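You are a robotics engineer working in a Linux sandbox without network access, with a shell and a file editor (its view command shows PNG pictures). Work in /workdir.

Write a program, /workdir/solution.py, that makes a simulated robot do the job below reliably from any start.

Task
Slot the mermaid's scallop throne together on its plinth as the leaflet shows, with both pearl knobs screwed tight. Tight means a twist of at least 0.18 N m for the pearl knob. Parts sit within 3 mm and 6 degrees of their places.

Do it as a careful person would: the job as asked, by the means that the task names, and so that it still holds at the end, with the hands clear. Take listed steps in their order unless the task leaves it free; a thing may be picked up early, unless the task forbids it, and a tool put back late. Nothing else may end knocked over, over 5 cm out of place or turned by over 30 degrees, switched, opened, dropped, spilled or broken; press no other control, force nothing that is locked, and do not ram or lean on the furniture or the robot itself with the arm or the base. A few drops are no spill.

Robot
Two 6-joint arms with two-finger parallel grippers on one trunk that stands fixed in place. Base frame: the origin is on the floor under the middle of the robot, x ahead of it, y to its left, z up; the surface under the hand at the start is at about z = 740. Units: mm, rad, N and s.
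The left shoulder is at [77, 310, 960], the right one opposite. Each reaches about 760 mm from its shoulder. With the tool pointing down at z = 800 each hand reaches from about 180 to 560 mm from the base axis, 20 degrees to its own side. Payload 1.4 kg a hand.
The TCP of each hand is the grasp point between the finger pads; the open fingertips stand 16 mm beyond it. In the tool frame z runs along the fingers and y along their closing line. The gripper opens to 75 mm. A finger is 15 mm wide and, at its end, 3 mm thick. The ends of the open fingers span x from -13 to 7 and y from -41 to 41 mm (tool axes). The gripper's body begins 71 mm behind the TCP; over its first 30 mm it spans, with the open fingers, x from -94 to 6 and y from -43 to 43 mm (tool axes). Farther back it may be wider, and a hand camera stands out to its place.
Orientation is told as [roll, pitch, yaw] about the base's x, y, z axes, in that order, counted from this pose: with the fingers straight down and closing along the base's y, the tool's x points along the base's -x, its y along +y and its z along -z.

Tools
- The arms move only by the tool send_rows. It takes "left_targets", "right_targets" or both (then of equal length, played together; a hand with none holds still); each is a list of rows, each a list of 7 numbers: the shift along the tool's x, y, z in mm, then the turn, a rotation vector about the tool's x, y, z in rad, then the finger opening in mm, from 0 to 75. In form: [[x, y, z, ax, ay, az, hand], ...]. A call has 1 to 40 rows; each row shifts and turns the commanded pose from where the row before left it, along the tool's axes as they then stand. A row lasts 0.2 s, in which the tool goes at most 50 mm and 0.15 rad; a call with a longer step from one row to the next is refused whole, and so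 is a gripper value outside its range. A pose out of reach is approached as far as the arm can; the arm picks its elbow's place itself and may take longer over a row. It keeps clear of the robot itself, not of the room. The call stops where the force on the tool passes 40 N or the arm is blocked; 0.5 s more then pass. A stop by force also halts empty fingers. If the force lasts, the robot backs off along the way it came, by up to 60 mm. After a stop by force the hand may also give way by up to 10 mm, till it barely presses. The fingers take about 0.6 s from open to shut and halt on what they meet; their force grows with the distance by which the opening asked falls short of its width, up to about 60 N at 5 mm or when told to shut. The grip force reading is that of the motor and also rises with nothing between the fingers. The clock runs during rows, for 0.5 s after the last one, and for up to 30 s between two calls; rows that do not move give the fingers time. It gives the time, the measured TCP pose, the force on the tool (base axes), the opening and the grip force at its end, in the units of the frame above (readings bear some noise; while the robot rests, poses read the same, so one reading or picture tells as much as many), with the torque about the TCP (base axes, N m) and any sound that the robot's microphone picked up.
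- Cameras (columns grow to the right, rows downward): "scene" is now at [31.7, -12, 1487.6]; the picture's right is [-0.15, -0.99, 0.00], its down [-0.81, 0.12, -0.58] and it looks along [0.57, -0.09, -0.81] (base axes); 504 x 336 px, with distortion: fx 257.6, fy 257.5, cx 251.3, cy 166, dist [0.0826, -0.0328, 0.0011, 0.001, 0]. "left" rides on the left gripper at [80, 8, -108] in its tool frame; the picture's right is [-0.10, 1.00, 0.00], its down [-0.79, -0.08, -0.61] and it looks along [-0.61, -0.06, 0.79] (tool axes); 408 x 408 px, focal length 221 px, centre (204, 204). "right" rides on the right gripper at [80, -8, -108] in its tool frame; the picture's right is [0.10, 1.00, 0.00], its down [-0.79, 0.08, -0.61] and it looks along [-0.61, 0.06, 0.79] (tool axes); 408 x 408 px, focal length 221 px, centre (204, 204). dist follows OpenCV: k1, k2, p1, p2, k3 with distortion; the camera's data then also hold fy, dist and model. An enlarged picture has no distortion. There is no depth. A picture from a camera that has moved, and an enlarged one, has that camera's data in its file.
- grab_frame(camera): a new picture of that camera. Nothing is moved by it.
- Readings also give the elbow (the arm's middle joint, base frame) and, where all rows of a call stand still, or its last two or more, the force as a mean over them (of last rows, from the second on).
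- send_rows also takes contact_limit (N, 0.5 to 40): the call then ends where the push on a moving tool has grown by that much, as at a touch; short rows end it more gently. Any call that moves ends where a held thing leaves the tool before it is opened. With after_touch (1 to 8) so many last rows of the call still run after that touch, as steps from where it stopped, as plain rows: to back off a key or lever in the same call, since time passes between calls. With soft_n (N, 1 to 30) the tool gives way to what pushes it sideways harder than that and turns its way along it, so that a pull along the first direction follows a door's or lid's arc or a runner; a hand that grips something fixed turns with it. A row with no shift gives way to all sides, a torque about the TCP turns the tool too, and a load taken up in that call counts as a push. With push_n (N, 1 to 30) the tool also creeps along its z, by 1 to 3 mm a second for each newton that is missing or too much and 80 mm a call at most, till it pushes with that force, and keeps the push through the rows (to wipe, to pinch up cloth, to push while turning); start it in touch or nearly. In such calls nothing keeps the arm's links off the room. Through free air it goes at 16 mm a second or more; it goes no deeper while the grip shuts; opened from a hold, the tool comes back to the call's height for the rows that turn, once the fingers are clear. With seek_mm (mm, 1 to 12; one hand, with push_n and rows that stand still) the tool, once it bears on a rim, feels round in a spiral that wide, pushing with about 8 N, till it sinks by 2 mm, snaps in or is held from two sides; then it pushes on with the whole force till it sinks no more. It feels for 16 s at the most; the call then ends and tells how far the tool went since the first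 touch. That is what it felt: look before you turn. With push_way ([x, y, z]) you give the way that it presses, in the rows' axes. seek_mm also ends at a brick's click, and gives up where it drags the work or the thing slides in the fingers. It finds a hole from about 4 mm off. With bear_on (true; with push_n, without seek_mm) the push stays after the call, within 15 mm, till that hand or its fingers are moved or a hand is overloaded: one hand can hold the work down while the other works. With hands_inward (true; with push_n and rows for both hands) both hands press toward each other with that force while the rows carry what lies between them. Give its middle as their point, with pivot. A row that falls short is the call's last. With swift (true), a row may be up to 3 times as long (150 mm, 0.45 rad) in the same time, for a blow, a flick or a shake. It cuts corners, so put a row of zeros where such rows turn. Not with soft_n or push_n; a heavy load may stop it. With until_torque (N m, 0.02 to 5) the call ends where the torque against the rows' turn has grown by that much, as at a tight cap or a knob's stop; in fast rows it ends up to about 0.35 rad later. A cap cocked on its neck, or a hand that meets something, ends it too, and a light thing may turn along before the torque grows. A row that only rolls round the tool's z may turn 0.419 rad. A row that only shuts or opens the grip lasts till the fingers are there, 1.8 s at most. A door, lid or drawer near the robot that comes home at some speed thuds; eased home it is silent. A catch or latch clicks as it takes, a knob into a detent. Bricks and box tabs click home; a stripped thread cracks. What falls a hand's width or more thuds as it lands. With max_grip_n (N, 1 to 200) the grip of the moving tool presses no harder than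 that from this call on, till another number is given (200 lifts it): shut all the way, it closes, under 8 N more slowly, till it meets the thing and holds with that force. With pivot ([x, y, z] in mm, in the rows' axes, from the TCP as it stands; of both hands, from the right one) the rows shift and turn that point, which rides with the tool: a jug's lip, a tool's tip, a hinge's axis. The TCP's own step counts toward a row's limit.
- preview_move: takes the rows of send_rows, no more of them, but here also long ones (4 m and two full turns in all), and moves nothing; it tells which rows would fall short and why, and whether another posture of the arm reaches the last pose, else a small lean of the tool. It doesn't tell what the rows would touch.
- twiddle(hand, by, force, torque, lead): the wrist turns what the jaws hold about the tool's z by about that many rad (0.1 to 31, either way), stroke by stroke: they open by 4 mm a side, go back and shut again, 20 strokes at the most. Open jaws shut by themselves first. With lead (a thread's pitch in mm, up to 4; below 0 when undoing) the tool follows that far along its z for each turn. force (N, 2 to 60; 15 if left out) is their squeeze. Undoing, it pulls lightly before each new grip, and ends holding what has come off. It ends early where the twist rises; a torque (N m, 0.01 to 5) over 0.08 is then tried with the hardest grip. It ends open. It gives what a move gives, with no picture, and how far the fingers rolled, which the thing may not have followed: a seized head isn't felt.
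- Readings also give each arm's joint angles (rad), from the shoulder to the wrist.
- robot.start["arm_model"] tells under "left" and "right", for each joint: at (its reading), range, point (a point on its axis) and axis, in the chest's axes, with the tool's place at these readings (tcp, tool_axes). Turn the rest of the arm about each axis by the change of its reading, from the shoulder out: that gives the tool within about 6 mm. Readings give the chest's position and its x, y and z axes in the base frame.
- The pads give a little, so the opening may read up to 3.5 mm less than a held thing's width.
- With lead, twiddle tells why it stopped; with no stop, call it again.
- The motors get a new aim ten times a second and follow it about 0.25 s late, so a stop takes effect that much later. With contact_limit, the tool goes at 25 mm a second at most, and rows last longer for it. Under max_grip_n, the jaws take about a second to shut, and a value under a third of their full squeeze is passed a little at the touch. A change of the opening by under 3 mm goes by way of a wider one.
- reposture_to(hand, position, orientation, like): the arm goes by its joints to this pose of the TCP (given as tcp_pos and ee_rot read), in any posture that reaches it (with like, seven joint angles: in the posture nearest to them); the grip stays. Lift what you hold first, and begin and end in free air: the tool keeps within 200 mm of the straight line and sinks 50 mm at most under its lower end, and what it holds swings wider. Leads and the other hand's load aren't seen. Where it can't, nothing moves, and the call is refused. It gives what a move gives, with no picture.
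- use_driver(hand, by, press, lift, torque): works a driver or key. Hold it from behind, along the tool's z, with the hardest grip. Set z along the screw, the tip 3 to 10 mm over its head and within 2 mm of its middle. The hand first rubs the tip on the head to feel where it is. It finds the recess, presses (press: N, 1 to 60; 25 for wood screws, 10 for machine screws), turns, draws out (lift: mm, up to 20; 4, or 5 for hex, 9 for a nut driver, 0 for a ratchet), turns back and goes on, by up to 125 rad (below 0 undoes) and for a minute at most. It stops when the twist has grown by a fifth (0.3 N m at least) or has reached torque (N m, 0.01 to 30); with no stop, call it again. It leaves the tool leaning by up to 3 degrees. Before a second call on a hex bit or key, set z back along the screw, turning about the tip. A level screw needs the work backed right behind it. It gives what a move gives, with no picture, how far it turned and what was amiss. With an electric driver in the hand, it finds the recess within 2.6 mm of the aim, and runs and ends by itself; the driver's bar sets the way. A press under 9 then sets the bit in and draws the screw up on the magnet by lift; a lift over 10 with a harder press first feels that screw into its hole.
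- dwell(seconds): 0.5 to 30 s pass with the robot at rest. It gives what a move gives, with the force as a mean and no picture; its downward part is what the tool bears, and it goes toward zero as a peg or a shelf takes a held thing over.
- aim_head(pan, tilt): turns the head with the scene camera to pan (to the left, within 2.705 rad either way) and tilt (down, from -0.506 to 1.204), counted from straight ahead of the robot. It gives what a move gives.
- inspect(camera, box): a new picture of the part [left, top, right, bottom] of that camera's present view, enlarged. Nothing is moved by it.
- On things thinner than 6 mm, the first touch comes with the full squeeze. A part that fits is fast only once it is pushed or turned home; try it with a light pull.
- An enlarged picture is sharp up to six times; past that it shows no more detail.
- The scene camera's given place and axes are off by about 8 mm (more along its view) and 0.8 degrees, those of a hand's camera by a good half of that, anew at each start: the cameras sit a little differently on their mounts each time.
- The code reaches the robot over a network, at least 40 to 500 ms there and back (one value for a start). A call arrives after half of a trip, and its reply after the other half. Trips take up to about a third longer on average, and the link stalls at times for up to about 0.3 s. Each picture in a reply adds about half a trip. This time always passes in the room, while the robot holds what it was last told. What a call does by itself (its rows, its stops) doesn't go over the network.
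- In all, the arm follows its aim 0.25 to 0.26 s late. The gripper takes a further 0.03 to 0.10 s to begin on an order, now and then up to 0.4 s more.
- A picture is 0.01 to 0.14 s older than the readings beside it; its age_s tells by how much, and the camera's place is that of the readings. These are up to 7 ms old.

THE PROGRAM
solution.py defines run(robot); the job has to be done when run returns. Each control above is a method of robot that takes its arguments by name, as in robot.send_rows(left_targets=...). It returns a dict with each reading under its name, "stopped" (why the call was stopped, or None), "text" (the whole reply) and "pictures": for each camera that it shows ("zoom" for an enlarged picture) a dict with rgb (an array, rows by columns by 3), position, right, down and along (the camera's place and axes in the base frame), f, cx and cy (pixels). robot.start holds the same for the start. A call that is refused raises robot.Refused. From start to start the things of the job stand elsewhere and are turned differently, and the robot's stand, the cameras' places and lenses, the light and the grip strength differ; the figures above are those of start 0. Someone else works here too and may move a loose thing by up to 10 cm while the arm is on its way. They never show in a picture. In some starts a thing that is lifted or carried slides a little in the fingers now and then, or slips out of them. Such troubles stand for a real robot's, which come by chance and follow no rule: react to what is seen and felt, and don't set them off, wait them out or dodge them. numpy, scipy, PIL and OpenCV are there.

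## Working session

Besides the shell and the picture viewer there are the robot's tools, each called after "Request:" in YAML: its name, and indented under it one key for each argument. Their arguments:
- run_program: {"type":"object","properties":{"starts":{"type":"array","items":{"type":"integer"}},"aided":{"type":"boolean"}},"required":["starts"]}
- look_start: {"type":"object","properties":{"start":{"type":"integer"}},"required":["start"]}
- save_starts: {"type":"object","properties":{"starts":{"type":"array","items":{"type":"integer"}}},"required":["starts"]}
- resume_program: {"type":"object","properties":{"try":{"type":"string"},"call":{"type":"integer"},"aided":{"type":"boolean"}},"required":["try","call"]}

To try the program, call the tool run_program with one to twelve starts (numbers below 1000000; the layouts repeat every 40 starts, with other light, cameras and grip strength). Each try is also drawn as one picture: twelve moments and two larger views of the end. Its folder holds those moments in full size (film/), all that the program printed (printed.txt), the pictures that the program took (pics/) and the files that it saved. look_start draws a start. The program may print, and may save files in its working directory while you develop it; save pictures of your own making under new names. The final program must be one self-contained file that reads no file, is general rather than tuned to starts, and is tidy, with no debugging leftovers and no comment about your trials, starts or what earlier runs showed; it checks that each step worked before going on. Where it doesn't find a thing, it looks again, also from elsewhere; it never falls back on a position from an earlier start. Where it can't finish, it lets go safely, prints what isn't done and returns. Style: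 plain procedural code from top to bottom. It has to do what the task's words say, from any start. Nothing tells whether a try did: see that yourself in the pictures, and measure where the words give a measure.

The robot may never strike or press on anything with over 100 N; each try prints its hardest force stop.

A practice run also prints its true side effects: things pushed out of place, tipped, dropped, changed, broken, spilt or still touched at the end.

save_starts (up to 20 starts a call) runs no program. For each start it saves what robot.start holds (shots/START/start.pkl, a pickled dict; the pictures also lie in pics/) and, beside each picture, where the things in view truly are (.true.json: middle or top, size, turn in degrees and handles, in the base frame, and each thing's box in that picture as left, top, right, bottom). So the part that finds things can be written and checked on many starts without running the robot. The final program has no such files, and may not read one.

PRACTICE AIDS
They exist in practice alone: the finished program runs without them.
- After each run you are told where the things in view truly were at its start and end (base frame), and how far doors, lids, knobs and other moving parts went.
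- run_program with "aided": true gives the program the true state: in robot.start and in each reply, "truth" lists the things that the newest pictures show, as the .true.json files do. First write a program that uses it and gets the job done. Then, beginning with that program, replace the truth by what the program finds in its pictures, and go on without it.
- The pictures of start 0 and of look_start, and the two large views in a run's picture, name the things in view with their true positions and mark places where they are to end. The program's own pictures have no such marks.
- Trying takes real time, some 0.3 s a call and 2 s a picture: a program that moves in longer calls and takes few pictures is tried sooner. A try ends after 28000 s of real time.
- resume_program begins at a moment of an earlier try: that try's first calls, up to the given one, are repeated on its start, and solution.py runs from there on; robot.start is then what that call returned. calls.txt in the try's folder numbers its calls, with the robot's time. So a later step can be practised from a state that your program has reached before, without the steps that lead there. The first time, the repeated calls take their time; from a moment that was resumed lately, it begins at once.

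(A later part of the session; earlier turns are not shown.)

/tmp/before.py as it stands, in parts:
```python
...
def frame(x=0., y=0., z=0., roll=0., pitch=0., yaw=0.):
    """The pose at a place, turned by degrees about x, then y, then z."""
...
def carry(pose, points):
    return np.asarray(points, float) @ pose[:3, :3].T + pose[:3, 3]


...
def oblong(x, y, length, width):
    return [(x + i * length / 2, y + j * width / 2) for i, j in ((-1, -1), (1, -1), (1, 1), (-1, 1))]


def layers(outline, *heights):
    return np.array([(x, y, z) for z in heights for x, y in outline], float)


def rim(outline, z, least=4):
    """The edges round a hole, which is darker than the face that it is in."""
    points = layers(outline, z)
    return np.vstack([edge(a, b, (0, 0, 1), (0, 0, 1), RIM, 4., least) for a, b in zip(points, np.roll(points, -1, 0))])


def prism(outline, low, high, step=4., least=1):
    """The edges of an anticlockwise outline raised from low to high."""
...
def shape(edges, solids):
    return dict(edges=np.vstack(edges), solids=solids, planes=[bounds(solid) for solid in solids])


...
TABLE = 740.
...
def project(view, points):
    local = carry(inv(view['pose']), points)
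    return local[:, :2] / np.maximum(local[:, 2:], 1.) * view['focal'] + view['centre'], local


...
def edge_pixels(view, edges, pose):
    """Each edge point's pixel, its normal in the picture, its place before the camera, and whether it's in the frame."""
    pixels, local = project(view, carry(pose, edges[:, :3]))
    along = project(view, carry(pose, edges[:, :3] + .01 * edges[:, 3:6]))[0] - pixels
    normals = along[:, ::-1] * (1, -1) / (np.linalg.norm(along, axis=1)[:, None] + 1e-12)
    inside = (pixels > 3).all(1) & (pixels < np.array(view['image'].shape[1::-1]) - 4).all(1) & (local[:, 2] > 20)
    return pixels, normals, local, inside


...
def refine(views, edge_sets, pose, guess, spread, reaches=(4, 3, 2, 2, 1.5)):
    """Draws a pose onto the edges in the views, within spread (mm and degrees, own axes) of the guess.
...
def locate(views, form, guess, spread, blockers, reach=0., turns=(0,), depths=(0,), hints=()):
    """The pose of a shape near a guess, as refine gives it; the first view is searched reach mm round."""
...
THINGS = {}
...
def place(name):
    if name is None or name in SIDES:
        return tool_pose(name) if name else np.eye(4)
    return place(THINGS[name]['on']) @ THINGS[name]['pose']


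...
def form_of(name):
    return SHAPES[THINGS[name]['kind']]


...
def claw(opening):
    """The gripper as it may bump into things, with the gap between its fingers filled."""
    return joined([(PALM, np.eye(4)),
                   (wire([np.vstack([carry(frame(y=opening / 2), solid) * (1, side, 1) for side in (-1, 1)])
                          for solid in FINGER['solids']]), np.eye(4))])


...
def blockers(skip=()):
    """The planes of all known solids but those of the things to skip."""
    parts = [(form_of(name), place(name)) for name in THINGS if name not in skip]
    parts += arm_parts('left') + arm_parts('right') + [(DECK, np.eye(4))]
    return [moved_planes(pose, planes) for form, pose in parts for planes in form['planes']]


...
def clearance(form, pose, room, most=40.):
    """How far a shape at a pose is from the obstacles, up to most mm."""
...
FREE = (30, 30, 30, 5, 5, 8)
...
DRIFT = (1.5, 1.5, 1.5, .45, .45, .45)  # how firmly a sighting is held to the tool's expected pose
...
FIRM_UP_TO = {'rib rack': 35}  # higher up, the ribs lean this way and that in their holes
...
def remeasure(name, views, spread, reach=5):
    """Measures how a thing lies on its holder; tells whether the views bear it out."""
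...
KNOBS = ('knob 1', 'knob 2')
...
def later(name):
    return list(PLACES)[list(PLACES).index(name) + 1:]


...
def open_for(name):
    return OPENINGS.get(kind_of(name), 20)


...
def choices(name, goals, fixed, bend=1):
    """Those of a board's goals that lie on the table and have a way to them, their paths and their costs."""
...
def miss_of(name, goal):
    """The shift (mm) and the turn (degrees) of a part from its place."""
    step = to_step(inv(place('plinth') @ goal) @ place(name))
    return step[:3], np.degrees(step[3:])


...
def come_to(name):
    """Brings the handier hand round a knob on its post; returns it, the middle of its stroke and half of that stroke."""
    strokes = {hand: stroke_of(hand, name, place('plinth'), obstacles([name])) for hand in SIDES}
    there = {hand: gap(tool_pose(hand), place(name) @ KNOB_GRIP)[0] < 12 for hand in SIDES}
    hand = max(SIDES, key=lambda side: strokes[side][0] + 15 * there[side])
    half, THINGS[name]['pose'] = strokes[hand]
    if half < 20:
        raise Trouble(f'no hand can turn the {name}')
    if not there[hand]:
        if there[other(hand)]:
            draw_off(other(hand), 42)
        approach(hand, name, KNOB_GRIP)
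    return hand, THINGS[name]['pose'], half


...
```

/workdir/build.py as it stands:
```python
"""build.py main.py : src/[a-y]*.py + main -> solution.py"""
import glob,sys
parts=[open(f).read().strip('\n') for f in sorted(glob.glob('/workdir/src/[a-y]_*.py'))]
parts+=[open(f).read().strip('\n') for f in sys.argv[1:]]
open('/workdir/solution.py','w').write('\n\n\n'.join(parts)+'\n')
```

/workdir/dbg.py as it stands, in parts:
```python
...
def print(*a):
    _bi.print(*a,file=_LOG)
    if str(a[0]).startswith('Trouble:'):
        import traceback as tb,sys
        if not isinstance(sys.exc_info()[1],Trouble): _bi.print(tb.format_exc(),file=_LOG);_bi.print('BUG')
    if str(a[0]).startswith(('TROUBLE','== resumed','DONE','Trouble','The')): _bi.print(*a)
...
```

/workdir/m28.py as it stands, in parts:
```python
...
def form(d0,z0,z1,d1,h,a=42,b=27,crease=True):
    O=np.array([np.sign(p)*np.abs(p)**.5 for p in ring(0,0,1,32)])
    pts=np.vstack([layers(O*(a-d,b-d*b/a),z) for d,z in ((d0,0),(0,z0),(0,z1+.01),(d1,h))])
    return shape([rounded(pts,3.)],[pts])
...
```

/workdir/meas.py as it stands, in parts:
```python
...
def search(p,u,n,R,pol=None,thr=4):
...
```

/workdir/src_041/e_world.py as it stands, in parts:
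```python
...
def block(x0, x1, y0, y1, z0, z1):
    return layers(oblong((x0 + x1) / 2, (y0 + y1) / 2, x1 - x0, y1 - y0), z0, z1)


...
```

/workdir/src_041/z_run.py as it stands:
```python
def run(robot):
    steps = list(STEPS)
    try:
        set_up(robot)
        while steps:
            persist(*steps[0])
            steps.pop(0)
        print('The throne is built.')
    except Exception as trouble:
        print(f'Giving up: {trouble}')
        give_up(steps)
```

```bash
cd /workdir; cp -r src src_042pre; cat > /tmp/wrap.py <<'EOF'
import glob,re
def wrap(line):
    # candidates: (depth, -position)
    stack=[];cands=[];q=None
    for i,c in enumerate(line):
        if q:
            if c==q:q=None
            continue
        if c in '\'"': q=c; continue
        if c in '([{': stack.append(i)
        elif c in ')]}':
            if stack: stack.pop()
        elif c==' ' and stack:
            rest=line[i+1:]
            kind=0 if re.match(r'for ',rest) else 1 if re.match(r'(if|else|and|or) ',rest) else 2 if line[i-1]==',' else None
            if kind is None: continue
            if line[i-1]==',' and re.search(r'for [\w, ]*$',line[:i]): continue
            ind=stack[-1]+1
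            if i<=120 and ind+len(rest)<=120 and i>45:
                cands.append((len(stack),kind,-i,ind))
    if not cands: return None
    d,k,i,ind=min(cands); i=-i
    return line[:i]+'\n'+' '*ind+line[i+1:]
for f in sorted(glob.glob('/workdir/src/*.py')):
    out=[]
    for line in open(f).read().split('\n'):
        if len(line)>120 and '"""' not in line:
            w=wrap(line)
            print(f.split('/')[-1]); print(w if w else 'NOT: '+line)
            line=w or line
        out.append(line)
    open(f,'w').write('\n'.join(out))
EOF
python3 /tmp/wrap.py
```

```text
b_shapes.py
    return plate([(-6, 0), (-6, -TENON), (6, -TENON), (6, 0)] + blade,
                 [blade, oblong(0, -TENON / 2 + 1, 12, TENON + 2)], 3.)
b_shapes.py
    return [prism(outline, 0, height, 6.)] + [rim(hole, height, 16 // len(hole))
                                              for hole in holes], [layers(outline, 0, height)]
b_shapes.py
    shapes['seat'] = shape(edges + [prism(comb, 7, 23, 6.)] + [rim(oblong(21 * k, 40, 12.8, 6.8), 23)
                                                               for k in range(-3, 4)],
c_vision.py
            shift = np.array([columns[k] - half, rows[k] - half, 0]) * stride * np.median(local[near,
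                                                                                                2]) / view['focal']
c_vision.py
    x, y = np.round(local[:, :2] / local[:, 2:] * view['focal'] + view['centre'][:, None]).astype(int).transpose(1, 0,
                                                                                                                 2)
e_world.py
               np.vstack([block(-31, 7, 0, 8.5, -12, -12), block(-72, 7, 1, 24, -49, -49),
                          block(-95, 7, 2, 25, -66, -66)])])
e_world.py
PALM = wire([block(-95, 7, -47, 47, -105, -65), block(-85, -3, -40, 40, -250, -105),
             block(-10, 75, -14, 14, -135, -112),
f_survey.py
    pixels = project(dict(pose=pose, focal=lens['f'], centre=np.array([lens['cx'], lens['cy']])), points)[0].clip(0,
                                                                                                                  size)
f_survey.py
        into, out_of = ([[f, 0, c[0]], [0, f, c[1]], [0, 0, 1]]
                        for f, c in ((focal, centre), (view['focal'], view['centre'])))
f_survey.py
        cv2.warpPerspective(view['image'] / view['gain'], warp, MAP_SIZE, image, cv2.INTER_LINEAR,
                            cv2.BORDER_TRANSPARENT)
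f_survey.py
    plain = cv2.morphologyEx((plain & (light > np.median(light[beside]) - .6)).astype(np.uint8), cv2.MORPH_OPEN,
                             np.ones((5, 5)))
h_sight.py
LEANS = {'rib rack': list(product((-3.5, 0, 3.5), (-4, 0, 4))),
         'plate rack': list(product((-9, -6, -3, 3, 6, 9), (0,)))}
h_sight.py
    firm = dict(form, edges=form['edges'][carry(tool, form['edges'][:, :3])[:, 2] < TABLE + FIRM_UP_TO.get(names[0],
                                                                                                           np.inf)])
h_sight.py
            pose, shares, spread = refine([view], [edges], found, tool, DRIFT if known
                                          else FREE, (4, 3, 2, 2, 2, 1.5, 1.5))
h_sight.py
    pose, shares, _ = locate(views, form_of(name), place(name), spread, [blockers([name])] * len(views), reach,
                             hints=hints)
i_plan.py
RIBS = (('purple 1', 3), ('purple 2', -3), ('orange 1', 2), ('orange 2', -2), ('yellow 1', 1), ('yellow 2', -1),
        ('pink 1', 0))
i_plan.py
          **{name: [frame(21 * k, 40, 103, yaw=yaw) for yaw, fits in ((0, k >= 0), (180, k <= 0)) if fits]
             for name, k in RIBS},
i_plan.py
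    return np.max([np.min([reach(hand, np.array(poses)[:, None] @ step @ np.array(grips)) for step in way], 0)
                   for way in ways], 0)
i_plan.py
    return np.c_[hull.points[hull.vertices], np.zeros(len(hull.vertices)),
                 np.ones(len(hull.vertices))].T, hull.equations
i_plan.py
    racks, _, rack_costs = choices('rib rack',
                                   [frame(x - near, y + left, TABLE, yaw=yaw + turn) for near in range(15, 196, 15)
i_plan.py
NOT:                                                 for left in range(-150, 76, 15) for turn in range(-24, 37, 12)], fixed + ['plinth'])
i_plan.py
    goals = [frame(x, y) @ place('plate rack') @ frame(yaw=turn)
             for x, y, turn in product((-24, -36), (-12, 0, 12), range(-20, 21, 10))]
i_plan.py
    easy = [merit_of(best_grip('panel 2', GRIPS['panel'], [pose], pose, room))
            for pose in goals @ IN_PLATE_RACK['panel 2']]
j_handle.py
    roomy = [wide for wide in (32, 26) if wide > open_for(name)
             and clearance(claw(wide), place(name) @ grip_pose, room) > 10]
j_handle.py
        aims += line((aims or [ARMS[hand]['aim']])[-1],
                     pressing(hand, nudged(as_read(hand, tool), sag), force, tool[:3, 3]), 20)
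j_handle.py
    fits = [locate([view], whole(name), start @ frame(yaw=turn), ON_TABLE, hiding, 45, (-3, 0, 3))
            for turn in range(-27, 28, 9)]
j_handle.py
    in_the_way = any(apart(name, start, board, pose) < min(apart(name, start, board, place(board)) - 4, 14)
                     for board, pose in swept)
j_handle.py
                  ([first, move] for first in moves(start, 0 if may_stay else 40)
                   for move in moves(first[2], 12) if good(move)),
k_fit.py
    box = block(*np.c_[np.minimum(solids.min(0) - 15, (-70, -55, 0)),
                       np.maximum(solids.max(0) + 10, (70, 55, 0))].ravel())
k_fit.py
        pose, shares, _ = locate([from_head], form_of(name), place(name), (2, 2, 1.5, .7, .7, .7), [blockers([name])],
                                 8)
k_fit.py
    if not (remeasure(name, views, (9, 9, .5, .5, .5, 6), 12) if name == 'cushion'
            else remeasure(name, views, (2,) * 6)):
l_start.py
        ARMS[hand] = dict(aim=read_pose(hand), opening=75, sightings=[], mount=camera_mount(hand, picture),
                          lens=picture)
n_job.py
        goals = [frame(x, y) @ place('rib rack') @ frame(yaw=turn) for x in range(-100, 61, 20)
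                 for y in range(-80, 101, 20)
n_job.py
        if not remeasure(name, [view], (1,) * 6) or (np.linalg.norm(miss_of(name, THINGS[name]['goal']),
                                                                    axis=1) > (3, 6)).any():
n_job.py
STEPS = [(arrange,), (lay_ready, 'cushion'), *[(fit, name)
                                               for name in ('panel 1', 'panel 2', 'rail 1', 'rail 2', 'seat')],
n_job.py
         *[(step, name) for name in KNOBS for step in (fit, run_down)], *[(tighten, name)
                                                                          for name in (KNOBS[1], *KNOBS)],
n_job.py
         (check_seat,), (lay_ready, 'cushion'), *[(fit, name)
                                                  for name in later(KNOBS[-1])], (centre_cushion,), (check_throne,)]
```

```bash
cd /workdir; cat > /tmp/fix.py <<'EOF'
import re
def sub(f,old,new):
    p='/workdir/src/'+f; s=open(p).read()
    pat=r'\s+'.join(re.escape(w) for w in old.split())
    m=re.findall(pat,s)
    assert len(m)==1,(f,old,len(m))
    open(p,'w').write(re.sub(pat,lambda _:new,s))
sub('b_shapes.py',"return [prism(outline, 0, height, 6.)] + [rim(hole, height, 16 // len(hole)) for hole in holes], [layers(outline, 0, height)]",
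"""rims = [rim(hole, height, 16 // len(hole)) for hole in holes]
    return [prism(outline, 0, height, 6.)] + rims, [layers(outline, 0, height)]""")
sub('b_shapes.py',"shapes['seat'] = shape(edges + [prism(comb, 7, 23, 6.)] + [rim(oblong(21 * k, 40, 12.8, 6.8), 23) for k in range(-3, 4)], solids + [layers(comb, 6, 23)])",
"""sockets = [rim(oblong(21 * k, 40, 12.8, 6.8), 23) for k in range(-3, 4)]
    shapes['seat'] = shape(edges + [prism(comb, 7, 23, 6.)] + sockets, solids + [layers(comb, 6, 23)])""")
sub('c_vision.py',"shift = np.array([columns[k] - half, rows[k] - half, 0]) * stride * np.median(local[near, 2]) / view['focal']",
"""shift = (np.array([columns[k] - half, rows[k] - half, 0]) * stride
                     * np.median(local[near, 2]) / view['focal'])""")
sub('c_vision.py',"x, y = np.round(local[:, :2] / local[:, 2:] * view['focal'] + view['centre'][:, None]).astype(int).transpose(1, 0, 2)",
"""pixels = local[:, :2] / local[:, 2:] * view['focal'] + view['centre'][:, None]
    x, y = np.round(pixels).astype(int).transpose(1, 0, 2)""")
sub('c_vision.py','"""Each edge point\'s pixel, its normal in the picture, its place before the camera, and whether it\'s in the frame."""',
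'"""Each edge point\'s pixel, its normal in the picture, its place before the camera, and whether it is in view."""')
sub('f_survey.py',"pixels = project(dict(pose=pose, focal=lens['f'], centre=np.array([lens['cx'], lens['cy']])), points)[0].clip(0, size)",
"""camera = dict(pose=pose, focal=lens['f'], centre=np.array([lens['cx'], lens['cy']]))
    pixels = project(camera, points)[0].clip(0, size)""")
sub('h_sight.py',"firm = dict(form, edges=form['edges'][carry(tool, form['edges'][:, :3])[:, 2] < TABLE + FIRM_UP_TO.get(names[0], np.inf)])",
"""heights = carry(tool, form['edges'][:, :3])[:, 2]
    firm = dict(form, edges=form['edges'][heights < TABLE + FIRM_UP_TO.get(names[0], np.inf)])""")
sub('h_sight.py',"pose, shares, spread = refine([view], [edges], found, tool, DRIFT if known else FREE, (4, 3, 2, 2, 2, 1.5, 1.5))",
"""pose, shares, spread = refine([view], [edges], found, tool, DRIFT if known else FREE,
                                          (4, 3, 2, 2, 2, 1.5, 1.5))""")
sub('i_plan.py',"return np.c_[hull.points[hull.vertices], np.zeros(len(hull.vertices)), np.ones(len(hull.vertices))].T, hull.equations",
"""corners = hull.points[hull.vertices]
    return np.c_[corners, np.zeros(len(corners)), np.ones(len(corners))].T, hull.equations""")
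sub('i_plan.py',"racks, _, rack_costs = choices('rib rack', [frame(x - near, y + left, TABLE, yaw=yaw + turn) for near in range(15, 196, 15) for left in range(-150, 76, 15) for turn in range(-24, 37, 12)], fixed + ['plinth'])",
"""racks = [frame(x - near, y + left, TABLE, yaw=yaw + turn)
             for near in range(15, 196, 15) for left in range(-150, 76, 15) for turn in range(-24, 37, 12)]
    racks, _, rack_costs = choices('rib rack', racks, fixed + ['plinth'])""")
sub('j_handle.py',"roomy = [wide for wide in (32, 26) if wide > open_for(name) and clearance(claw(wide), place(name) @ grip_pose, room) > 10]",
"""roomy = [wide for wide in (32, 26)
             if wide > open_for(name) and clearance(claw(wide), place(name) @ grip_pose, room) > 10]""")
sub('k_fit.py',"pose, shares, _ = locate([from_head], form_of(name), place(name), (2, 2, 1.5, .7, .7, .7), [blockers([name])], 8)",
"""pose, shares, _ = locate([from_head], form_of(name), place(name), (2, 2, 1.5, .7, .7, .7),
                                 [blockers([name])], 8)""")
sub('n_job.py',"goals = [frame(x, y) @ place('rib rack') @ frame(yaw=turn) for x in range(-100, 61, 20) for y in range(-80, 101, 20) for turn in (-24, -12, 0, 12, 24)]",
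"""goals = [frame(x, y) @ place('rib rack') @ frame(yaw=turn)
                 for x in range(-100, 61, 20) for y in range(-80, 101, 20) for turn in (-24, -12, 0, 12, 24)]""")
sub('n_job.py',"if not remeasure(name, [view], (1,) * 6) or (np.linalg.norm(miss_of(name, THINGS[name]['goal']), axis=1) > (3, 6)).any():",
"""if (not remeasure(name, [view], (1,) * 6)
                or (np.linalg.norm(miss_of(name, THINGS[name]['goal']), axis=1) > (3, 6)).any()):""")
sub('n_job.py',"STEPS = [(arrange,), (lay_ready, 'cushion'), *[(fit, name) for name in ('panel 1', 'panel 2', 'rail 1', 'rail 2', 'seat')], *[(step, name) for name in KNOBS for step in (fit, run_down)], *[(tighten, name) for name in (KNOBS[1], *KNOBS)], (check_seat,), (lay_ready, 'cushion'), *[(fit, name) for name in later(KNOBS[-1])], (centre_cushion,), (check_throne,)]",
"""STEPS = [(arrange,), (lay_ready, 'cushion'),
         *[(fit, name) for name in ('panel 1', 'panel 2', 'rail 1', 'rail 2', 'seat')],
         *[(step, name) for name in KNOBS for step in (fit, run_down)],
         *[(tighten, name) for name in (KNOBS[1], *KNOBS)],
         (check_seat,), (lay_ready, 'cushion'),
         *[(fit, name) for name in later(KNOBS[-1])],
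         (centre_cushion,), (check_throne,)]""")
sub('m_knob.py','"""Brings the handier hand round a knob on its post; returns it, the middle of its stroke and half of that stroke."""',
'"""Brings the handier hand round a knob on its post; returns it, the middle of its stroke and half the stroke."""')
EOF
python3 /tmp/fix.py; python3 build.py src/z_run.py; awk 'length>120' solution.py; python3 - <<'EOF'
import ast,difflib
a=ast.unparse(ast.parse(open('/tmp/before.py').read())).split('\n');b=ast.unparse(ast.parse(open('/workdir/solution.py').read())).split('\n')
for l in difflib.unified_diff(a,b,n=6,lineterm=''): print(l[:220])
EOF
sed -n 100,114p src/e_world.py
```

```text
--- 
+++ 
@@ -118,13 +118,14 @@
     head = carry(frame(x, z, yaw=-lean), [(half * np.cos(a), cap * np.sin(a), 0) for a in np.linspace(0, np.pi, 9)])
     blade = [(9.35, 0), *head[:, :2], (-9.35, 0)]
     return plate([(-6, 0), (-6, -TENON), (6, -TENON), (6, 0)] + blade, [blade, oblong(0, -TENON / 2 + 1, 12, TENON + 2)], 3.0)
 
 def board(length, width, height, holes):
     outline = oblong(0, 0, length, width)
-    return ([prism(outline, 0, height, 6.0)] + [rim(hole, height, 16 // len(hole)) for hole in holes], [layers(outline, 0, height)])
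+    rims = [rim(hole, height, 16 // len(hole)) for hole in holes]
+    return ([prism(outline, 0, height, 6.0)] + rims, [layers(outline, 0, height)])
 TABLE = 740.0
 TENON = 16.0
 POSTS = ((-68, -35), (68, -35))
 POST_TOP = 97.0
 HEADS = dict(purple=(32.9, 39.9, 10.4, 12.7, 42), orange=(35.7, 64.1, 14.7, 13.2, 28), yellow=(23.9, 84.6, 18.8, 13.5, 15), pink=(0, 93.2, 20.6, 13.9, 0))
 ROWS = (-63, -21, 21, 63)
@@ -136,13 +137,14 @@
     shapes['panel'] = notched_plate(90, 70, 28, True)
     shapes['rail'] = notched_plate(116, 30, 45, False)
     edges, solids = board(190, 150, 20, [oblong(x, 0, 6.8, 90.8) for x in (-45, 45)])
     shapes['plinth'] = shape(edges + [prism(ring(*post, 2.9), 20, POST_TOP - 1) for post in POSTS], solids + [layers(ring(*post, 2.9, 8), 20, POST_TOP) for post in POSTS])
     edges, solids = board(170, 110, 7, [ring(*post, 3.7) for post in POSTS])
     comb = oblong(0, 40, 156, 22)
-    shapes['seat'] = shape(edges + [prism(comb, 7, 23, 6.0)] + [rim(oblong(21 * k, 40, 12.8, 6.8), 23) for k in range(-3, 4)], solids + [layers(comb, 6, 23)])
+    sockets = [rim(oblong(21 * k, 40, 12.8, 6.8), 23) for k in range(-3, 4)]
+    shapes['seat'] = shape(edges + [prism(comb, 7, 23, 6.0)] + sockets, solids + [layers(comb, 6, 23)])
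     shapes['rib rack'] = shape(*board(200, 160, 22, [oblong(x, y, 12.8, 7.1) for x in (-75, 25) for y in ROWS]))
     shapes['plate rack'] = shape(*board(140, 160, 16, [oblong(0, y, 122, 7.2) for y in ROWS]))
     barrel = np.vstack([layers(ring(0, 0, radius, 20), z) for radius, z in KNOB_PROFILE])
     shapes['knob'] = shape([rounded(barrel)], [barrel[::2]])
     outline = np.array([np.sign(point) * np.abs(point) ** 0.5 * (43, 27.9) for point in ring(0, 0, 1, 32)])
     barrel = np.vstack([layers(outline * scale, z) for scale, z in CUSHION_PROFILE])
@@ -180,13 +182,13 @@
     first, second = ((sight * edges[:, 6:9]).sum(1) > 0, (sight * edges[:, 9:12]).sum(1) > 0)
     edges = edges[np.where(edges[:, 12] == OUTLINE, first ^ second, first | second)]
     edges = edges[~hidden(edges[:, :3], eye, form['planes'])]
     return edges[~hidden(carry(pose, edges[:, :3]), view['pose'][:3, 3], blockers)]
 
 def edge_pixels(view, edges, pose):
-    """Each edge point's pixel, its normal in the picture, its place before the camera, and whether it's in the frame."""
+    """Each edge point's pixel, its normal in the picture, its place before the camera, and whether it is in view."""
     pixels, local = project(view, carry(pose, edges[:, :3]))
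     along = project(view, carry(pose, edges[:, :3] + 0.01 * edges[:, 3:6]))[0] - pixels
     normals = along[:, ::-1] * (1, -1) / (np.linalg.norm(along, axis=1)[:, None] + 1e-12)
     inside = (pixels > 3).all(1) & (pixels < np.array(view['image'].shape[1::-1]) - 4).all(1) & (local[:, 2] > 20)
     return (pixels, normals, local, inside)
 
@@ -295,13 +297,14 @@
 
 def support(view, edges, poses):
     """How well the view bears out the edge points at each of many poses that differ little."""
     _, normals, _, inside = edge_pixels(view, edges, poses[len(poses) // 2])
     ways = np.round(np.arctan2(normals[inside, 1], normals[inside, 0]) * 12 / np.pi).astype(int) % 12
     local = (inv(view['pose']) @ poses)[:, :3] @ np.c_[edges[inside, :3], np.ones(inside.sum())].T
-    x, y = np.round(local[:, :2] / local[:, 2:] * view['focal'] + view['centre'][:, None]).astype(int).transpose(1, 0, 2)
+    pixels = local[:, :2] / local[:, 2:] * view['focal'] + view['centre'][:, None]
+    x, y = np.round(pixels).astype(int).transpose(1, 0, 2)
     maps = direction_maps(view, 1.5)
     return maps[ways, y.clip(0, maps.shape[1] - 1), x.clip(0, maps.shape[2] - 1)].sum(1)
 SIDES = dict(left=-1, right=1)
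 LOWEST = np.array([-2.583, -1.536, 0.035, -1.536, 0.035, -2.059])
 HIGHEST = np.array([3.019, 2.059, 3.054, 1.536, 3.107, 2.059])
 STIFFNESS = np.array([80, 80, 80, 10, 10, 10])
@@ -503,13 +506,14 @@
     pose[:3, :3] = Rotation.from_matrix(np.c_[picture['right'], picture['down'], picture['along']]).as_matrix()
     return pose
 
 def enlarged(camera, pose, lens, points, least):
     """A view by a camera at this pose of the part of its picture that holds the points."""
     size = np.array(lens['rgb'].shape[1::-1])
-    pixels = project(dict(pose=pose, focal=lens['f'], centre=np.array([lens['cx'], lens['cy']])), points)[0].clip(0, size)
+    camera = dict(pose=pose, focal=lens['f'], centre=np.array([lens['cx'], lens['cy']]))
+    pixels = project(camera, points)[0].clip(0, size)
     half = size / 2 * np.clip((np.ptp(pixels, axis=0) / size).max(), least, 0.95)
     middle = ((pixels.min(0) + pixels.max(0)) / 2).clip(half, size - half)
     box = [int(round(value)) for value in (*middle - half, *middle + half)]
     picture = ROBOT['controls'].inspect(camera=camera, box=box)['pictures']['zoom']
     return make_view(picture['rgb'], pose, picture['f'], picture['cx'], picture['cy'])
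 
@@ -859,13 +863,14 @@
     """Finds boards with the hand's camera and learns from them where the hand truly is.
 
     Returns the view and by how many mm the hand's place is still in doubt.
     """
     view, tool, known = (hand_view(hand, points), tool_pose(hand), bool(ARMS[hand]['sightings']))
     form = joined([(whole(name), inv(tool) @ place(name)) for name in names])
-    firm = dict(form, edges=form['edges'][carry(tool, form['edges'][:, :3])[:, 2] < TABLE + FIRM_UP_TO.get(names[0], np.inf)])
+    heights = carry(tool, form['edges'][:, :3])[:, 2]
+    firm = dict(form, edges=form['edges'][heights < TABLE + FIRM_UP_TO.get(names[0], np.inf)])
     hiding = [blockers([member for name in names for member in family(name)])]
     searches = [(14, (-3, 0, 3), (-6, 0, 6)), (50, (-8, -4, 0, 4, 8), (-25, -12, 0, 12, 25))]
     for search in searches[not known:]:
         found = locate([view], form, tool, DRIFT if known else FREE, hiding, *search)[0]
         for part in (firm, form):
             edges = seen_edges(view, part, found, hiding[0])
@@ -1004,13 +1009,14 @@
     return best_grip(name, GRIPS[kind_of(name)], goals, start, room, fitters(name, plinth, room), [passages(name, goal) for goal in places_of(name)])
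 
 @lru_cache
 def ground_plan(kind):
     """The corners and the sides of a shape as seen from above."""
     hull = ConvexHull(np.vstack(SHAPES[kind]['solids'])[:, :2])
-    return (np.c_[hull.points[hull.vertices], np.zeros(len(hull.vertices)), np.ones(len(hull.vertices))].T, hull.equations)
+    corners = hull.points[hull.vertices]
+    return (np.c_[corners, np.zeros(len(corners)), np.ones(len(corners))].T, hull.equations)
 
 def apart(name, poses, other_name, other_pose):
     """The gap on the table between a thing at each of the poses and another thing."""
     (corners, sides), (other_corners, other_sides) = (ground_plan(kind_of(name)), ground_plan(kind_of(other_name)))
     poses = inv(other_pose) @ np.array(poses)
     return np.maximum((other_sides @ (poses @ corners)[..., (0, 1, 3), :]).min(-1).max(-1), (sides @ (np.linalg.inv(poses) @ other_corners)[..., (0, 1, 3), :]).min(-1).max(-1))
@@ -1118,13 +1124,14 @@
     return 3 * (18 - easy).clip(0) + (turns - 30).clip(0)
 
 def plan_places():
     """Where to draw the rib rack and then the plinth, so that the arms reach all that they have to."""
     x, y, yaw = (*place('rib rack')[:2, 3], heading(place('rib rack')))
     fixed = on_table('rib rack', 'plinth', 'cushion', *KNOBS)
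-    racks, _, rack_costs = choices('rib rack', [frame(x - near, y + left, TABLE, yaw=yaw + turn) for near in range(15, 196, 15) for left in range(-150, 76, 15) for turn in range(-24, 37, 12)], fixed + ['plinth'])
+    racks = [frame(x - near, y + left, TABLE, yaw=yaw + turn) for near in range(15, 196, 15) for left in range(-150, 76, 15) for turn in range(-24, 37, 12)]
+    racks, _, rack_costs = choices('rib rack', racks, fixed + ['plinth'])
     plinths, paths, costs = choices('plinth', [frame(x, y, TABLE, yaw=yaw) for x in range(290, 480, 12) for y in range(-240, 60, 12) for yaw in range(-110, -9, 10)], fixed)
     costs += np.min([cost + 2 * (20 - apart('plinth', plinths, 'rib rack', home)).clip(0) for home, cost in zip(homes(), home_costs(homes()))], 0)
     costs += [0.22 * max(0, heading(plinth) + 55) for plinth in plinths]
     score = merits(paths[:, -1], racks, PLACES) - costs[:, None] - rack_costs
     best = (-np.inf, None, None)
     for k in np.argsort(-score.max(0)):
@@ -1699,13 +1706,13 @@
     sag = insert(hand, name, goal, start_thread)
     bring(hand, name, place(name), sag=sag)
     put(name, frame(z=1) @ place('plinth') @ goal, 'plinth')
     THINGS[name]['to turn'] = FREE_TURNS * 360 - THINGS[name]['stroke']
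 
 def come_to(name):
-    """Brings the handier hand round a knob on its post; returns it, the middle of its stroke and half of that stroke."""
+    """Brings the handier hand round a knob on its post; returns it, the middle of its stroke and half the stroke."""
     strokes = {hand: stroke_of(hand, name, place('plinth'), obstacles([name])) for hand in SIDES}
     there = {hand: gap(tool_pose(hand), place(name) @ KNOB_GRIP)[0] < 12 for hand in SIDES}
     hand = max(SIDES, key=lambda side: strokes[side][0] + 15 * there[side])
     half, THINGS[name]['pose'] = strokes[hand]
     if half < 20:
         raise Trouble(f'no hand can turn the {name}')

def wire(solids, step=8.):
    """A shape from solids alone, with points along their sides."""
    return shape([rounded(solid, step) for solid in solids], solids)


FINGER = wire([np.vstack([block(-7, 7, -.5, 3.5, 16, 16), block(-31, 7, -.5, 8.5, -12, -12)]),
               np.vstack([block(-31, 7, 0, 8.5, -12, -12), block(-72, 7, 1, 24, -49, -49),
                          block(-95, 7, 2, 25, -66, -66)])])
PALM = wire([block(-95, 7, -47, 47, -105, -65), block(-85, -3, -40, 40, -250, -105),
             block(-10, 75, -14, 14, -135, -112),
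             block(66, 102, -24, 24, -134, -96)], 12.)
LIMBS = [wire(solids, 30.) for solids in ([block(-35, 35, -35, 35, 0, 300)],
                                          [block(-35, 70, -34, 34, -30, 85), block(40, 275, -27, 27, 33, 90)],
                                          [block(-30, 105, -32, 32, -28, 65)])]
```

```bash
cd /workdir; python3 - <<'EOF'
exec(open('/tmp/fix.py').read().split("sub('b_shapes.py'")[0])
sub('f_survey.py',"camera = dict(pose=pose, focal=lens['f'], centre=np.array([lens['cx'], lens['cy']])) pixels = project(camera, points)[0].clip(0, size)",
"""full_view = dict(pose=pose, focal=lens['f'], centre=np.array([lens['cx'], lens['cy']]))
    pixels = project(full_view, points)[0].clip(0, size)""")
sub('e_world.py',"block(-10, 75, -14, 14, -135, -112), block(66, 102, -24, 24, -134, -96)], 12.)","block(-10, 75, -14, 14, -135, -112), block(66, 102, -24, 24, -134, -96)], 12.)")
EOF
python3 build.py src/z_run.py; awk 'length>120' solution.py; grep -n "\bheights\b\|\brims\b\|\bsockets\b\|full_view" solution.py; grep -n -A16 "^def enlarged" solution.py; grep -n -A8 "^def support" solution.py; head -30 ksim.py; (time python3 ksim.py 35) 2>&1 | tail -8
```

```text
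83:def layers(outline, *heights):
84:    return np.array([(x, y, z) for z in heights for x, y in outline], float)
165:    rims = [rim(hole, height, 16 // len(hole)) for hole in holes]
166:    return [prism(outline, 0, height, 6.)] + rims, [layers(outline, 0, height)]
189:    sockets = [rim(oblong(21 * k, 40, 12.8, 6.8), 23) for k in range(-3, 4)]
190:    shapes['seat'] = shape(edges + [prism(comb, 7, 23, 6.)] + sockets, solids + [layers(comb, 6, 23)])
643:    full_view = dict(pose=pose, focal=lens['f'], centre=np.array([lens['cx'], lens['cy']]))
644:    pixels = project(full_view, points)[0].clip(0, size)
1068:    heights = carry(tool, form['edges'][:, :3])[:, 2]
1069:    firm = dict(form, edges=form['edges'][heights < TABLE + FIRM_UP_TO.get(names[0], np.inf)])
640:def enlarged(camera, pose, lens, points, least):
641-    """A view by a camera at this pose of the part of its picture that holds the points."""
642-    size = np.array(lens['rgb'].shape[1::-1])
643-    full_view = dict(pose=pose, focal=lens['f'], centre=np.array([lens['cx'], lens['cy']]))
644-    pixels = project(full_view, points)[0].clip(0, size)
645-    half = size / 2 * np.clip((np.ptp(pixels, axis=0) / size).max(), least, .95)
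646-    middle = ((pixels.min(0) + pixels.max(0)) / 2).clip(half, size - half)
647-    box = [int(round(value)) for value in (*(middle - half), *(middle + half))]
648-    picture = ROBOT['controls'].inspect(camera=camera, box=box)['pictures']['zoom']
649-    return make_view(picture['rgb'], pose, picture['f'], picture['cx'], picture['cy'])
650-
651-
652-def head_view(points):
653-    return enlarged('scene', ROBOT['head'], ROBOT['lens'], points, 1 / 6)
654-
655-
656-def surround(name, margin):
365:def support(view, edges, poses):
366-    """How well the view bears out the edge points at each of many poses that differ little."""
367-    _, normals, _, inside = edge_pixels(view, edges, poses[len(poses) // 2])
368-    ways = np.round(np.arctan2(normals[inside, 1], normals[inside, 0]) * 12 / np.pi).astype(int) % 12
369-    local = (inv(view['pose']) @ poses)[:, :3] @ np.c_[edges[inside, :3], np.ones(inside.sum())].T
370-    pixels = local[:, :2] / local[:, 2:] * view['focal'] + view['centre'][:, None]
371-    x, y = np.round(pixels).astype(int).transpose(1, 0, 2)
372-    maps = direction_maps(view, 1.5)
373-    return maps[ways, y.clip(0, maps.shape[1] - 1), x.clip(0, maps.shape[2] - 1)].sum(1)
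"""kinematic simulator: real planning and routes, stubbed vision and contact. usage: ksim.py seed..."""
from m16 import *
import dev,sys,time,traceback,copy
G=dev.__dict__
S={}
def true_of(hand,read):
    j=solve(hand,read)[0];return nudged(read,jacobian(hand,j)@S['off'][hand]+S['shift'])
def reply(text='',stopped=None):
    r=dict(time_s=S['t'],text=text,stopped=stopped)
    for h in SIDES:
        M=S['read'][h];r[h+'_tcp_pos']=M[:3,3];r[h+'_ee_rot']=Rotation.from_matrix((M@inv(DOWN))[:3,:3]).as_euler('xyz');r[h+'_gripper_width']=S['w'][h]
    return r
def note(*a): S['notes'].append(f"[{S['step']}] "+' '.join(str(x) for x in a))
class Fake:
    def send_rows(s,left_targets=None,right_targets=None,**k):
        h='left' if left_targets else 'right';rows=left_targets or right_targets
        S['read'][h]=S.get('cmd',{}).get(h,S['read'][h])
        if S['travel']: room=obstacles(family(h));form=load(h);worst=(99,)
        for row in rows:
            assert np.linalg.norm(row[:3])<=50*(3 if k.get('swift') else 1) and np.linalg.norm(row[3:6])<=(.45 if k.get('swift') else .15 if np.linalg.norm(row[3:5])>1e-3 else .419),('row',row)
            M=S['read'][h]@from_step(np.array(row[:6]));S['t']+=.2
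            if leeway(h,M)<0:
                note('short',sys._getframe(3).f_code.co_name,h,round(float(leeway(h,M))),S['subject'])
                if leeway(h,M)<-3: return reply('out of reach')
            S['read'][h]=M;S['w'][h]=max(row[6],thickness(S['subject'])-1) if row[6]==0 else row[6]
            if S['travel']:
                T=true_of(h,M);c=min(clearance(form,T,room,10.),over_table(form,T))
                L=links(h,solve(h,M)[0]+S['off'][h])
                l=min(clearance(f,p,room[1:],10.) for f,p in zip(LIMBS,L[1:]))
                if min(c,l)<worst[0]: worst=min(c,l),'limb' if l<c else 'hand',T,L
== 35 OK plinth [ 406. -127.] -87 drags 9 sim 1135 real 28
     [23] Trouble: (pushed cushion to [ 487. -264.]) 

real	0m28.930s
user	0m28.456s
sys	0m0.420s
```

```bash
cd /workdir; cp -r src src_042; cp solution.py final_042.py; tail -15 solution.py
```

```text
            print(f'Trouble: {trouble}')
    print('Not done: ' + ', '.join(' '.join([step.__name__.replace('_', ' '), *names]) for step, *names in steps))


def run(robot):
    steps = list(STEPS)
    try:
        set_up(robot)
        while steps:
            persist(*steps[0])
            steps.pop(0)
        print('The throne is built.')
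    except Exception as trouble:
        print(f'Giving up: {trouble}')
        give_up(steps)
```

Request:
run_program:
  starts: [24,25,26,27]

```text
start 24: the program ran to its end; ended at 1233 s after 747 calls; force stops 0; side effects: none; picture: runs/042_start24/film.png
truly, at the start (base frame, mm): throne plinth middle [374.0, -62.0, 789.0], turned -99.0 degrees; teal side panel middle [426.0, -403.0, 783.0], turned -92.0 degrees; blue cross rail middle [342.0, -401.0, 763.0], turned -92.0 degrees; teal side panel middle [468.0, -405.0, 783.0], turned -92.0 degrees; blue cross rail middle [384.0, -402.0, 763.0], turned -92.0 degrees; throne seat middle [357.0, -265.0, 751.0], turned 5.0 degrees; pink shell rib middle [474.0, 290.0, 808.0], turned -99.0 degrees; yellow shell rib middle [497.0, 167.0, 803.0], turned -99.0 degrees; yellow shell rib middle [372.0, 187.0, 803.0], turned -99.0 degrees; orange shell rib middle [429.0, 275.0, 792.0], turned -99.0 degrees; orange shell rib middle [512.0, 262.0, 792.0], turned -99.0 degrees; purple shell rib middle [455.0, 173.0, 780.0], turned -99.0 degrees; purple shell rib middle [388.0, 285.0, 780.0], turned -99.0 degrees; red velvet cushion middle [473.0, 66.0, 749.0], turned -7.0 degrees; pearl knob middle [309.0, 104.0, 752.0], turned 133.0 degrees; pearl knob middle [240.0, -182.0, 752.0], turned -8.0 degrees
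truly, at the end (base frame, mm): throne plinth middle [290.0, -49.0, 789.0], turned -70.0 degrees; teal side panel middle [275.0, -7.0, 785.0], turned 20.0 degrees; teal side panel middle [306.0, -92.0, 785.0], turned 20.0 degrees; throne seat middle [291.0, -49.0, 831.0], turned -70.0 degrees; pink shell rib middle [329.0, -36.0, 889.0], turned 110.0 degrees; yellow shell rib middle [342.0, -73.0, 884.0], turned -70.0 degrees; yellow shell rib middle [314.0, 1.0, 884.0], turned 110.0 degrees; orange shell rib middle [306.0, 24.0, 873.0], turned 110.0 degrees; orange shell rib middle [351.0, -96.0, 873.0], turned -70.0 degrees; purple shell rib middle [300.0, 41.0, 860.0], turned 110.0 degrees; purple shell rib middle [356.0, -112.0, 860.0], turned -70.0 degrees; red velvet cushion middle [283.0, -53.0, 836.0], turned -70.0 degrees; pearl knob middle [234.0, 3.0, 839.0], turned 45.0 degrees; pearl knob middle [281.0, -125.0, 839.0], turned -28.0 degrees; tail fabric middle [363.0, 429.0, 748.0], turned -13.0 degrees; panel rack middle [405.0, -403.0, 748.0], turned -92.0 degrees
The throne is built.

start 25: the program ran to its end; ended at 421 s after 232 calls; force stops 0; side effects: none; picture: runs/042_start25/film.png
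truly, at the start (base frame, mm): throne plinth middle [353.0, -43.0, 789.0], turned -105.0 degrees; teal side panel middle [374.0, -397.0, 783.0], turned -102.0 degrees; blue cross rail middle [292.0, -379.0, 763.0], turned -102.0 degrees; teal side panel middle [415.0, -406.0, 783.0], turned -102.0 degrees; blue cross rail middle [333.0, -388.0, 763.0], turned -102.0 degrees; throne seat middle [283.0, -221.0, 751.0], turned -29.0 degrees; pink shell rib middle [439.0, 325.0, 808.0], turned -99.0 degrees; yellow shell rib middle [462.0, 202.0, 803.0], turned -99.0 degrees; yellow shell rib middle [337.0, 222.0, 803.0], turned -99.0 degrees; orange shell rib middle [394.0, 311.0, 792.0], turned -99.0 degrees; orange shell rib middle [477.0, 298.0, 792.0], turned -99.0 degrees; purple shell rib middle [420.0, 209.0, 780.0], turned -99.0 degrees; purple shell rib middle [353.0, 320.0, 780.0], turned -99.0 degrees; red velvet cushion middle [451.0, 88.0, 749.0], turned -7.0 degrees; pearl knob middle [294.0, 107.0, 752.0], turned 13.0 degrees; pearl knob middle [221.0, 55.0, 752.0], turned -57.0 degrees
truly, at the end (base frame, mm): throne plinth middle [340.0, -35.0, 789.0], turned -100.0 degrees; teal side panel middle [347.0, 9.0, 785.0], turned -10.0 degrees; blue cross rail middle [367.0, -40.0, 805.0], turned -100.0 degrees; teal side panel middle [332.0, -80.0, 785.0], turned 170.0 degrees; blue cross rail middle [312.0, -31.0, 805.0], turned 80.0 degrees; throne seat middle [283.0, -221.0, 751.0], turned -29.0 degrees; pink shell rib middle [439.0, 325.0, 808.0], turned -99.0 degrees; yellow shell rib middle [462.0, 202.0, 803.0], turned -99.0 degrees; yellow shell rib middle [337.0, 222.0, 803.0], turned -99.0 degrees; orange shell rib middle [394.0, 311.0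, 792.0], turned -99.0 degrees; orange shell rib middle [477.0, 298.0, 792.0], turned -99.0 degrees; purple shell rib middle [420.0, 209.0, 780.0], turned -99.0 degrees; purple shell rib middle [353.0, 320.0, 780.0], turned -99.0 degrees; red velvet cushion middle [276.0, 371.0, 749.0], turned 55.0 degrees; pearl knob middle [294.0, 107.0, 752.0], turned 13.0 degrees; pearl knob middle [434.0, -227.0, 752.0], turned 3.0 degrees
Trouble: no hand can fit the seat
Trouble: no hand can fit the seat
Trouble: no hand can fit the seat
Trouble: no hand can fit the seat
Trouble: no hand can fit the seat
Trouble: no hand can fit the seat
Trouble: no hand can fit the seat
Trouble: no hand can fit the seat
Giving up: the attempts are used up
Not done: fit seat, fit knob 1, run down knob 1, fit knob 2, run down knob 2, tighten knob 2, tighten knob 1, tighten knob 2, check seat, lay ready cushion, fit purple 1, fit purple 2, fit orange 1, fit orange 2, fit yellow 1, fit yellow 2, fit pink 1, fit cushion, centre cushion, check throne

start 26: the program ran to its end; ended at 1586 s after 871 calls; force stops 0; side effects: none; picture: runs/042_start26/film.png
truly, at the start (base frame, mm): throne plinth middle [457.0, -93.0, 789.0], turned -94.0 degrees; teal side panel middle [509.0, -415.0, 783.0], turned -87.0 degrees; blue cross rail middle [426.0, -420.0, 763.0], turned -87.0 degrees; teal side panel middle [551.0, -413.0, 783.0], turned -87.0 degrees; blue cross rail middle [468.0, -418.0, 763.0], turned -87.0 degrees; throne seat middle [406.0, -292.0, 751.0], turned 0.0 degrees; pink shell rib middle [545.0, 290.0, 808.0], turned -99.0 degrees; yellow shell rib middle [568.0, 167.0, 803.0], turned -99.0 degrees; yellow shell rib middle [443.0, 187.0, 803.0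], turned -99.0 degrees; orange shell rib middle [500.0, 275.0, 792.0], turned -99.0 degrees; orange shell rib middle [583.0, 262.0, 792.0], turned -99.0 degrees; purple shell rib middle [526.0, 173.0, 780.0], turned -99.0 degrees; purple shell rib middle [459.0, 285.0, 780.0], turned -99.0 degrees; red velvet cushion middle [546.0, 73.0, 749.0], turned -25.0 degrees; pearl knob middle [362.0, 35.0, 752.0], turned -63.0 degrees; pearl knob middle [308.0, 2.0, 752.0], turned -153.0 degrees
truly, at the end (base frame, mm): throne plinth middle [364.0, 5.0, 789.0], turned -62.0 degrees; teal side panel middle [343.0, 45.0, 785.0], turned 28.0 degrees; teal side panel middle [385.0, -35.0, 785.0], turned 28.0 degrees; throne seat middle [364.0, 6.0, 831.0], turned -62.0 degrees; pink shell rib middle [399.0, 25.0, 889.0], turned 119.0 degrees; yellow shell rib middle [417.0, -10.0, 884.0], turned -62.0 degrees; yellow shell rib middle [380.0, 60.0, 884.0], turned 118.0 degrees; orange shell rib middle [369.0, 81.0, 873.0], turned 118.0 degrees; orange shell rib middle [429.0, -31.0, 873.0], turned -62.0 degrees; purple shell rib middle [360.0, 97.0, 860.0], turned 118.0 degrees; purple shell rib middle [437.0, -47.0, 860.0], turned -62.0 degrees; red velvet cushion middle [355.0, 2.0, 836.0], turned 118.0 degrees; pearl knob middle [301.0, 49.0, 839.0], turned -138.0 degrees; pearl knob middle [364.0, -71.0, 839.0], turned -81.0 degrees; tail fabric middle [434.0, 429.0, 748.0], turned -13.0 degrees; panel rack middle [489.0, -418.0, 748.0], turned -87.0 degrees
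Trouble: the fingers do not get round the knob 1
Trouble: the seat is not quite in its place
The throne is built.

start 27: the program ran to its end; ended at 1400 s after 780 calls; force stops 0; side effects: none; picture: runs/042_start27/film.png
truly, at the start (base frame, mm): throne plinth middle [405.0, -102.0, 789.0], turned -97.0 degrees; teal side panel middle [336.0, -402.0, 783.0], turned -108.0 degrees; blue cross rail middle [256.0, -377.0, 763.0], turned -108.0 degrees; teal side panel middle [376.0, -415.0, 783.0], turned -108.0 degrees; blue cross rail middle [296.0, -390.0, 763.0], turned -108.0 degrees; throne seat middle [365.0, -265.0, 751.0], turned -9.0 degrees; pink shell rib middle [474.0, 290.0, 808.0], turned -99.0 degrees; yellow shell rib middle [497.0, 167.0, 803.0], turned -99.0 degrees; yellow shell rib middle [373.0, 187.0, 803.0], turned -99.0 degrees; orange shell rib middle [429.0, 275.0, 792.0], turned -99.0 degrees; orange shell rib middle [512.0, 262.0, 792.0], turned -99.0 degrees; purple shell rib middle [455.0, 173.0, 780.0], turned -99.0 degrees; purple shell rib middle [388.0, 285.0, 780.0], turned -99.0 degrees; red velvet cushion middle [484.0, 59.0, 749.0], turned -13.0 degrees; pearl knob middle [259.0, 47.0, 752.0], turned -165.0 degrees; pearl knob middle [257.0, -32.0, 752.0], turned 151.0 degrees
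truly, at the end (base frame, mm): throne plinth middle [316.0, -15.0, 789.0], turned -79.0 degrees; teal side panel middle [307.0, 29.0, 785.0], turned -169.0 degrees; teal side panel middle [324.0, -60.0, 785.0], turned 11.0 degrees; throne seat middle [317.0, -15.0, 831.0], turned -79.0 degrees; pink shell rib middle [356.0, -8.0, 889.0], turned 100.0 degrees; yellow shell rib middle [364.0, -47.0, 884.0], turned -79.0 degrees; yellow shell rib middle [349.0, 31.0, 884.0], turned 101.0 degrees; orange shell rib middle [344.0, 55.0, 873.0], turned 101.0 degrees; orange shell rib middle [368.0, -70.0, 873.0], turned -79.0 degrees; purple shell rib middle [341.0, 72.0, 860.0], turned 101.0 degrees; purple shell rib middle [372.0, -88.0, 860.0], turned -79.0 degrees; red velvet cushion middle [308.0, -18.0, 836.0], turned -79.0 degrees; pearl knob middle [269.0, 45.0, 839.0], turned -130.0 degrees; pearl knob middle [295.0, -89.0, 839.0], turned 135.0 degrees; panel rack middle [316.0, -396.0, 748.0], turned -107.0 degrees; tail fabric middle [363.0, 429.0, 748.0], turned -13.0 degrees
The throne is built.
```

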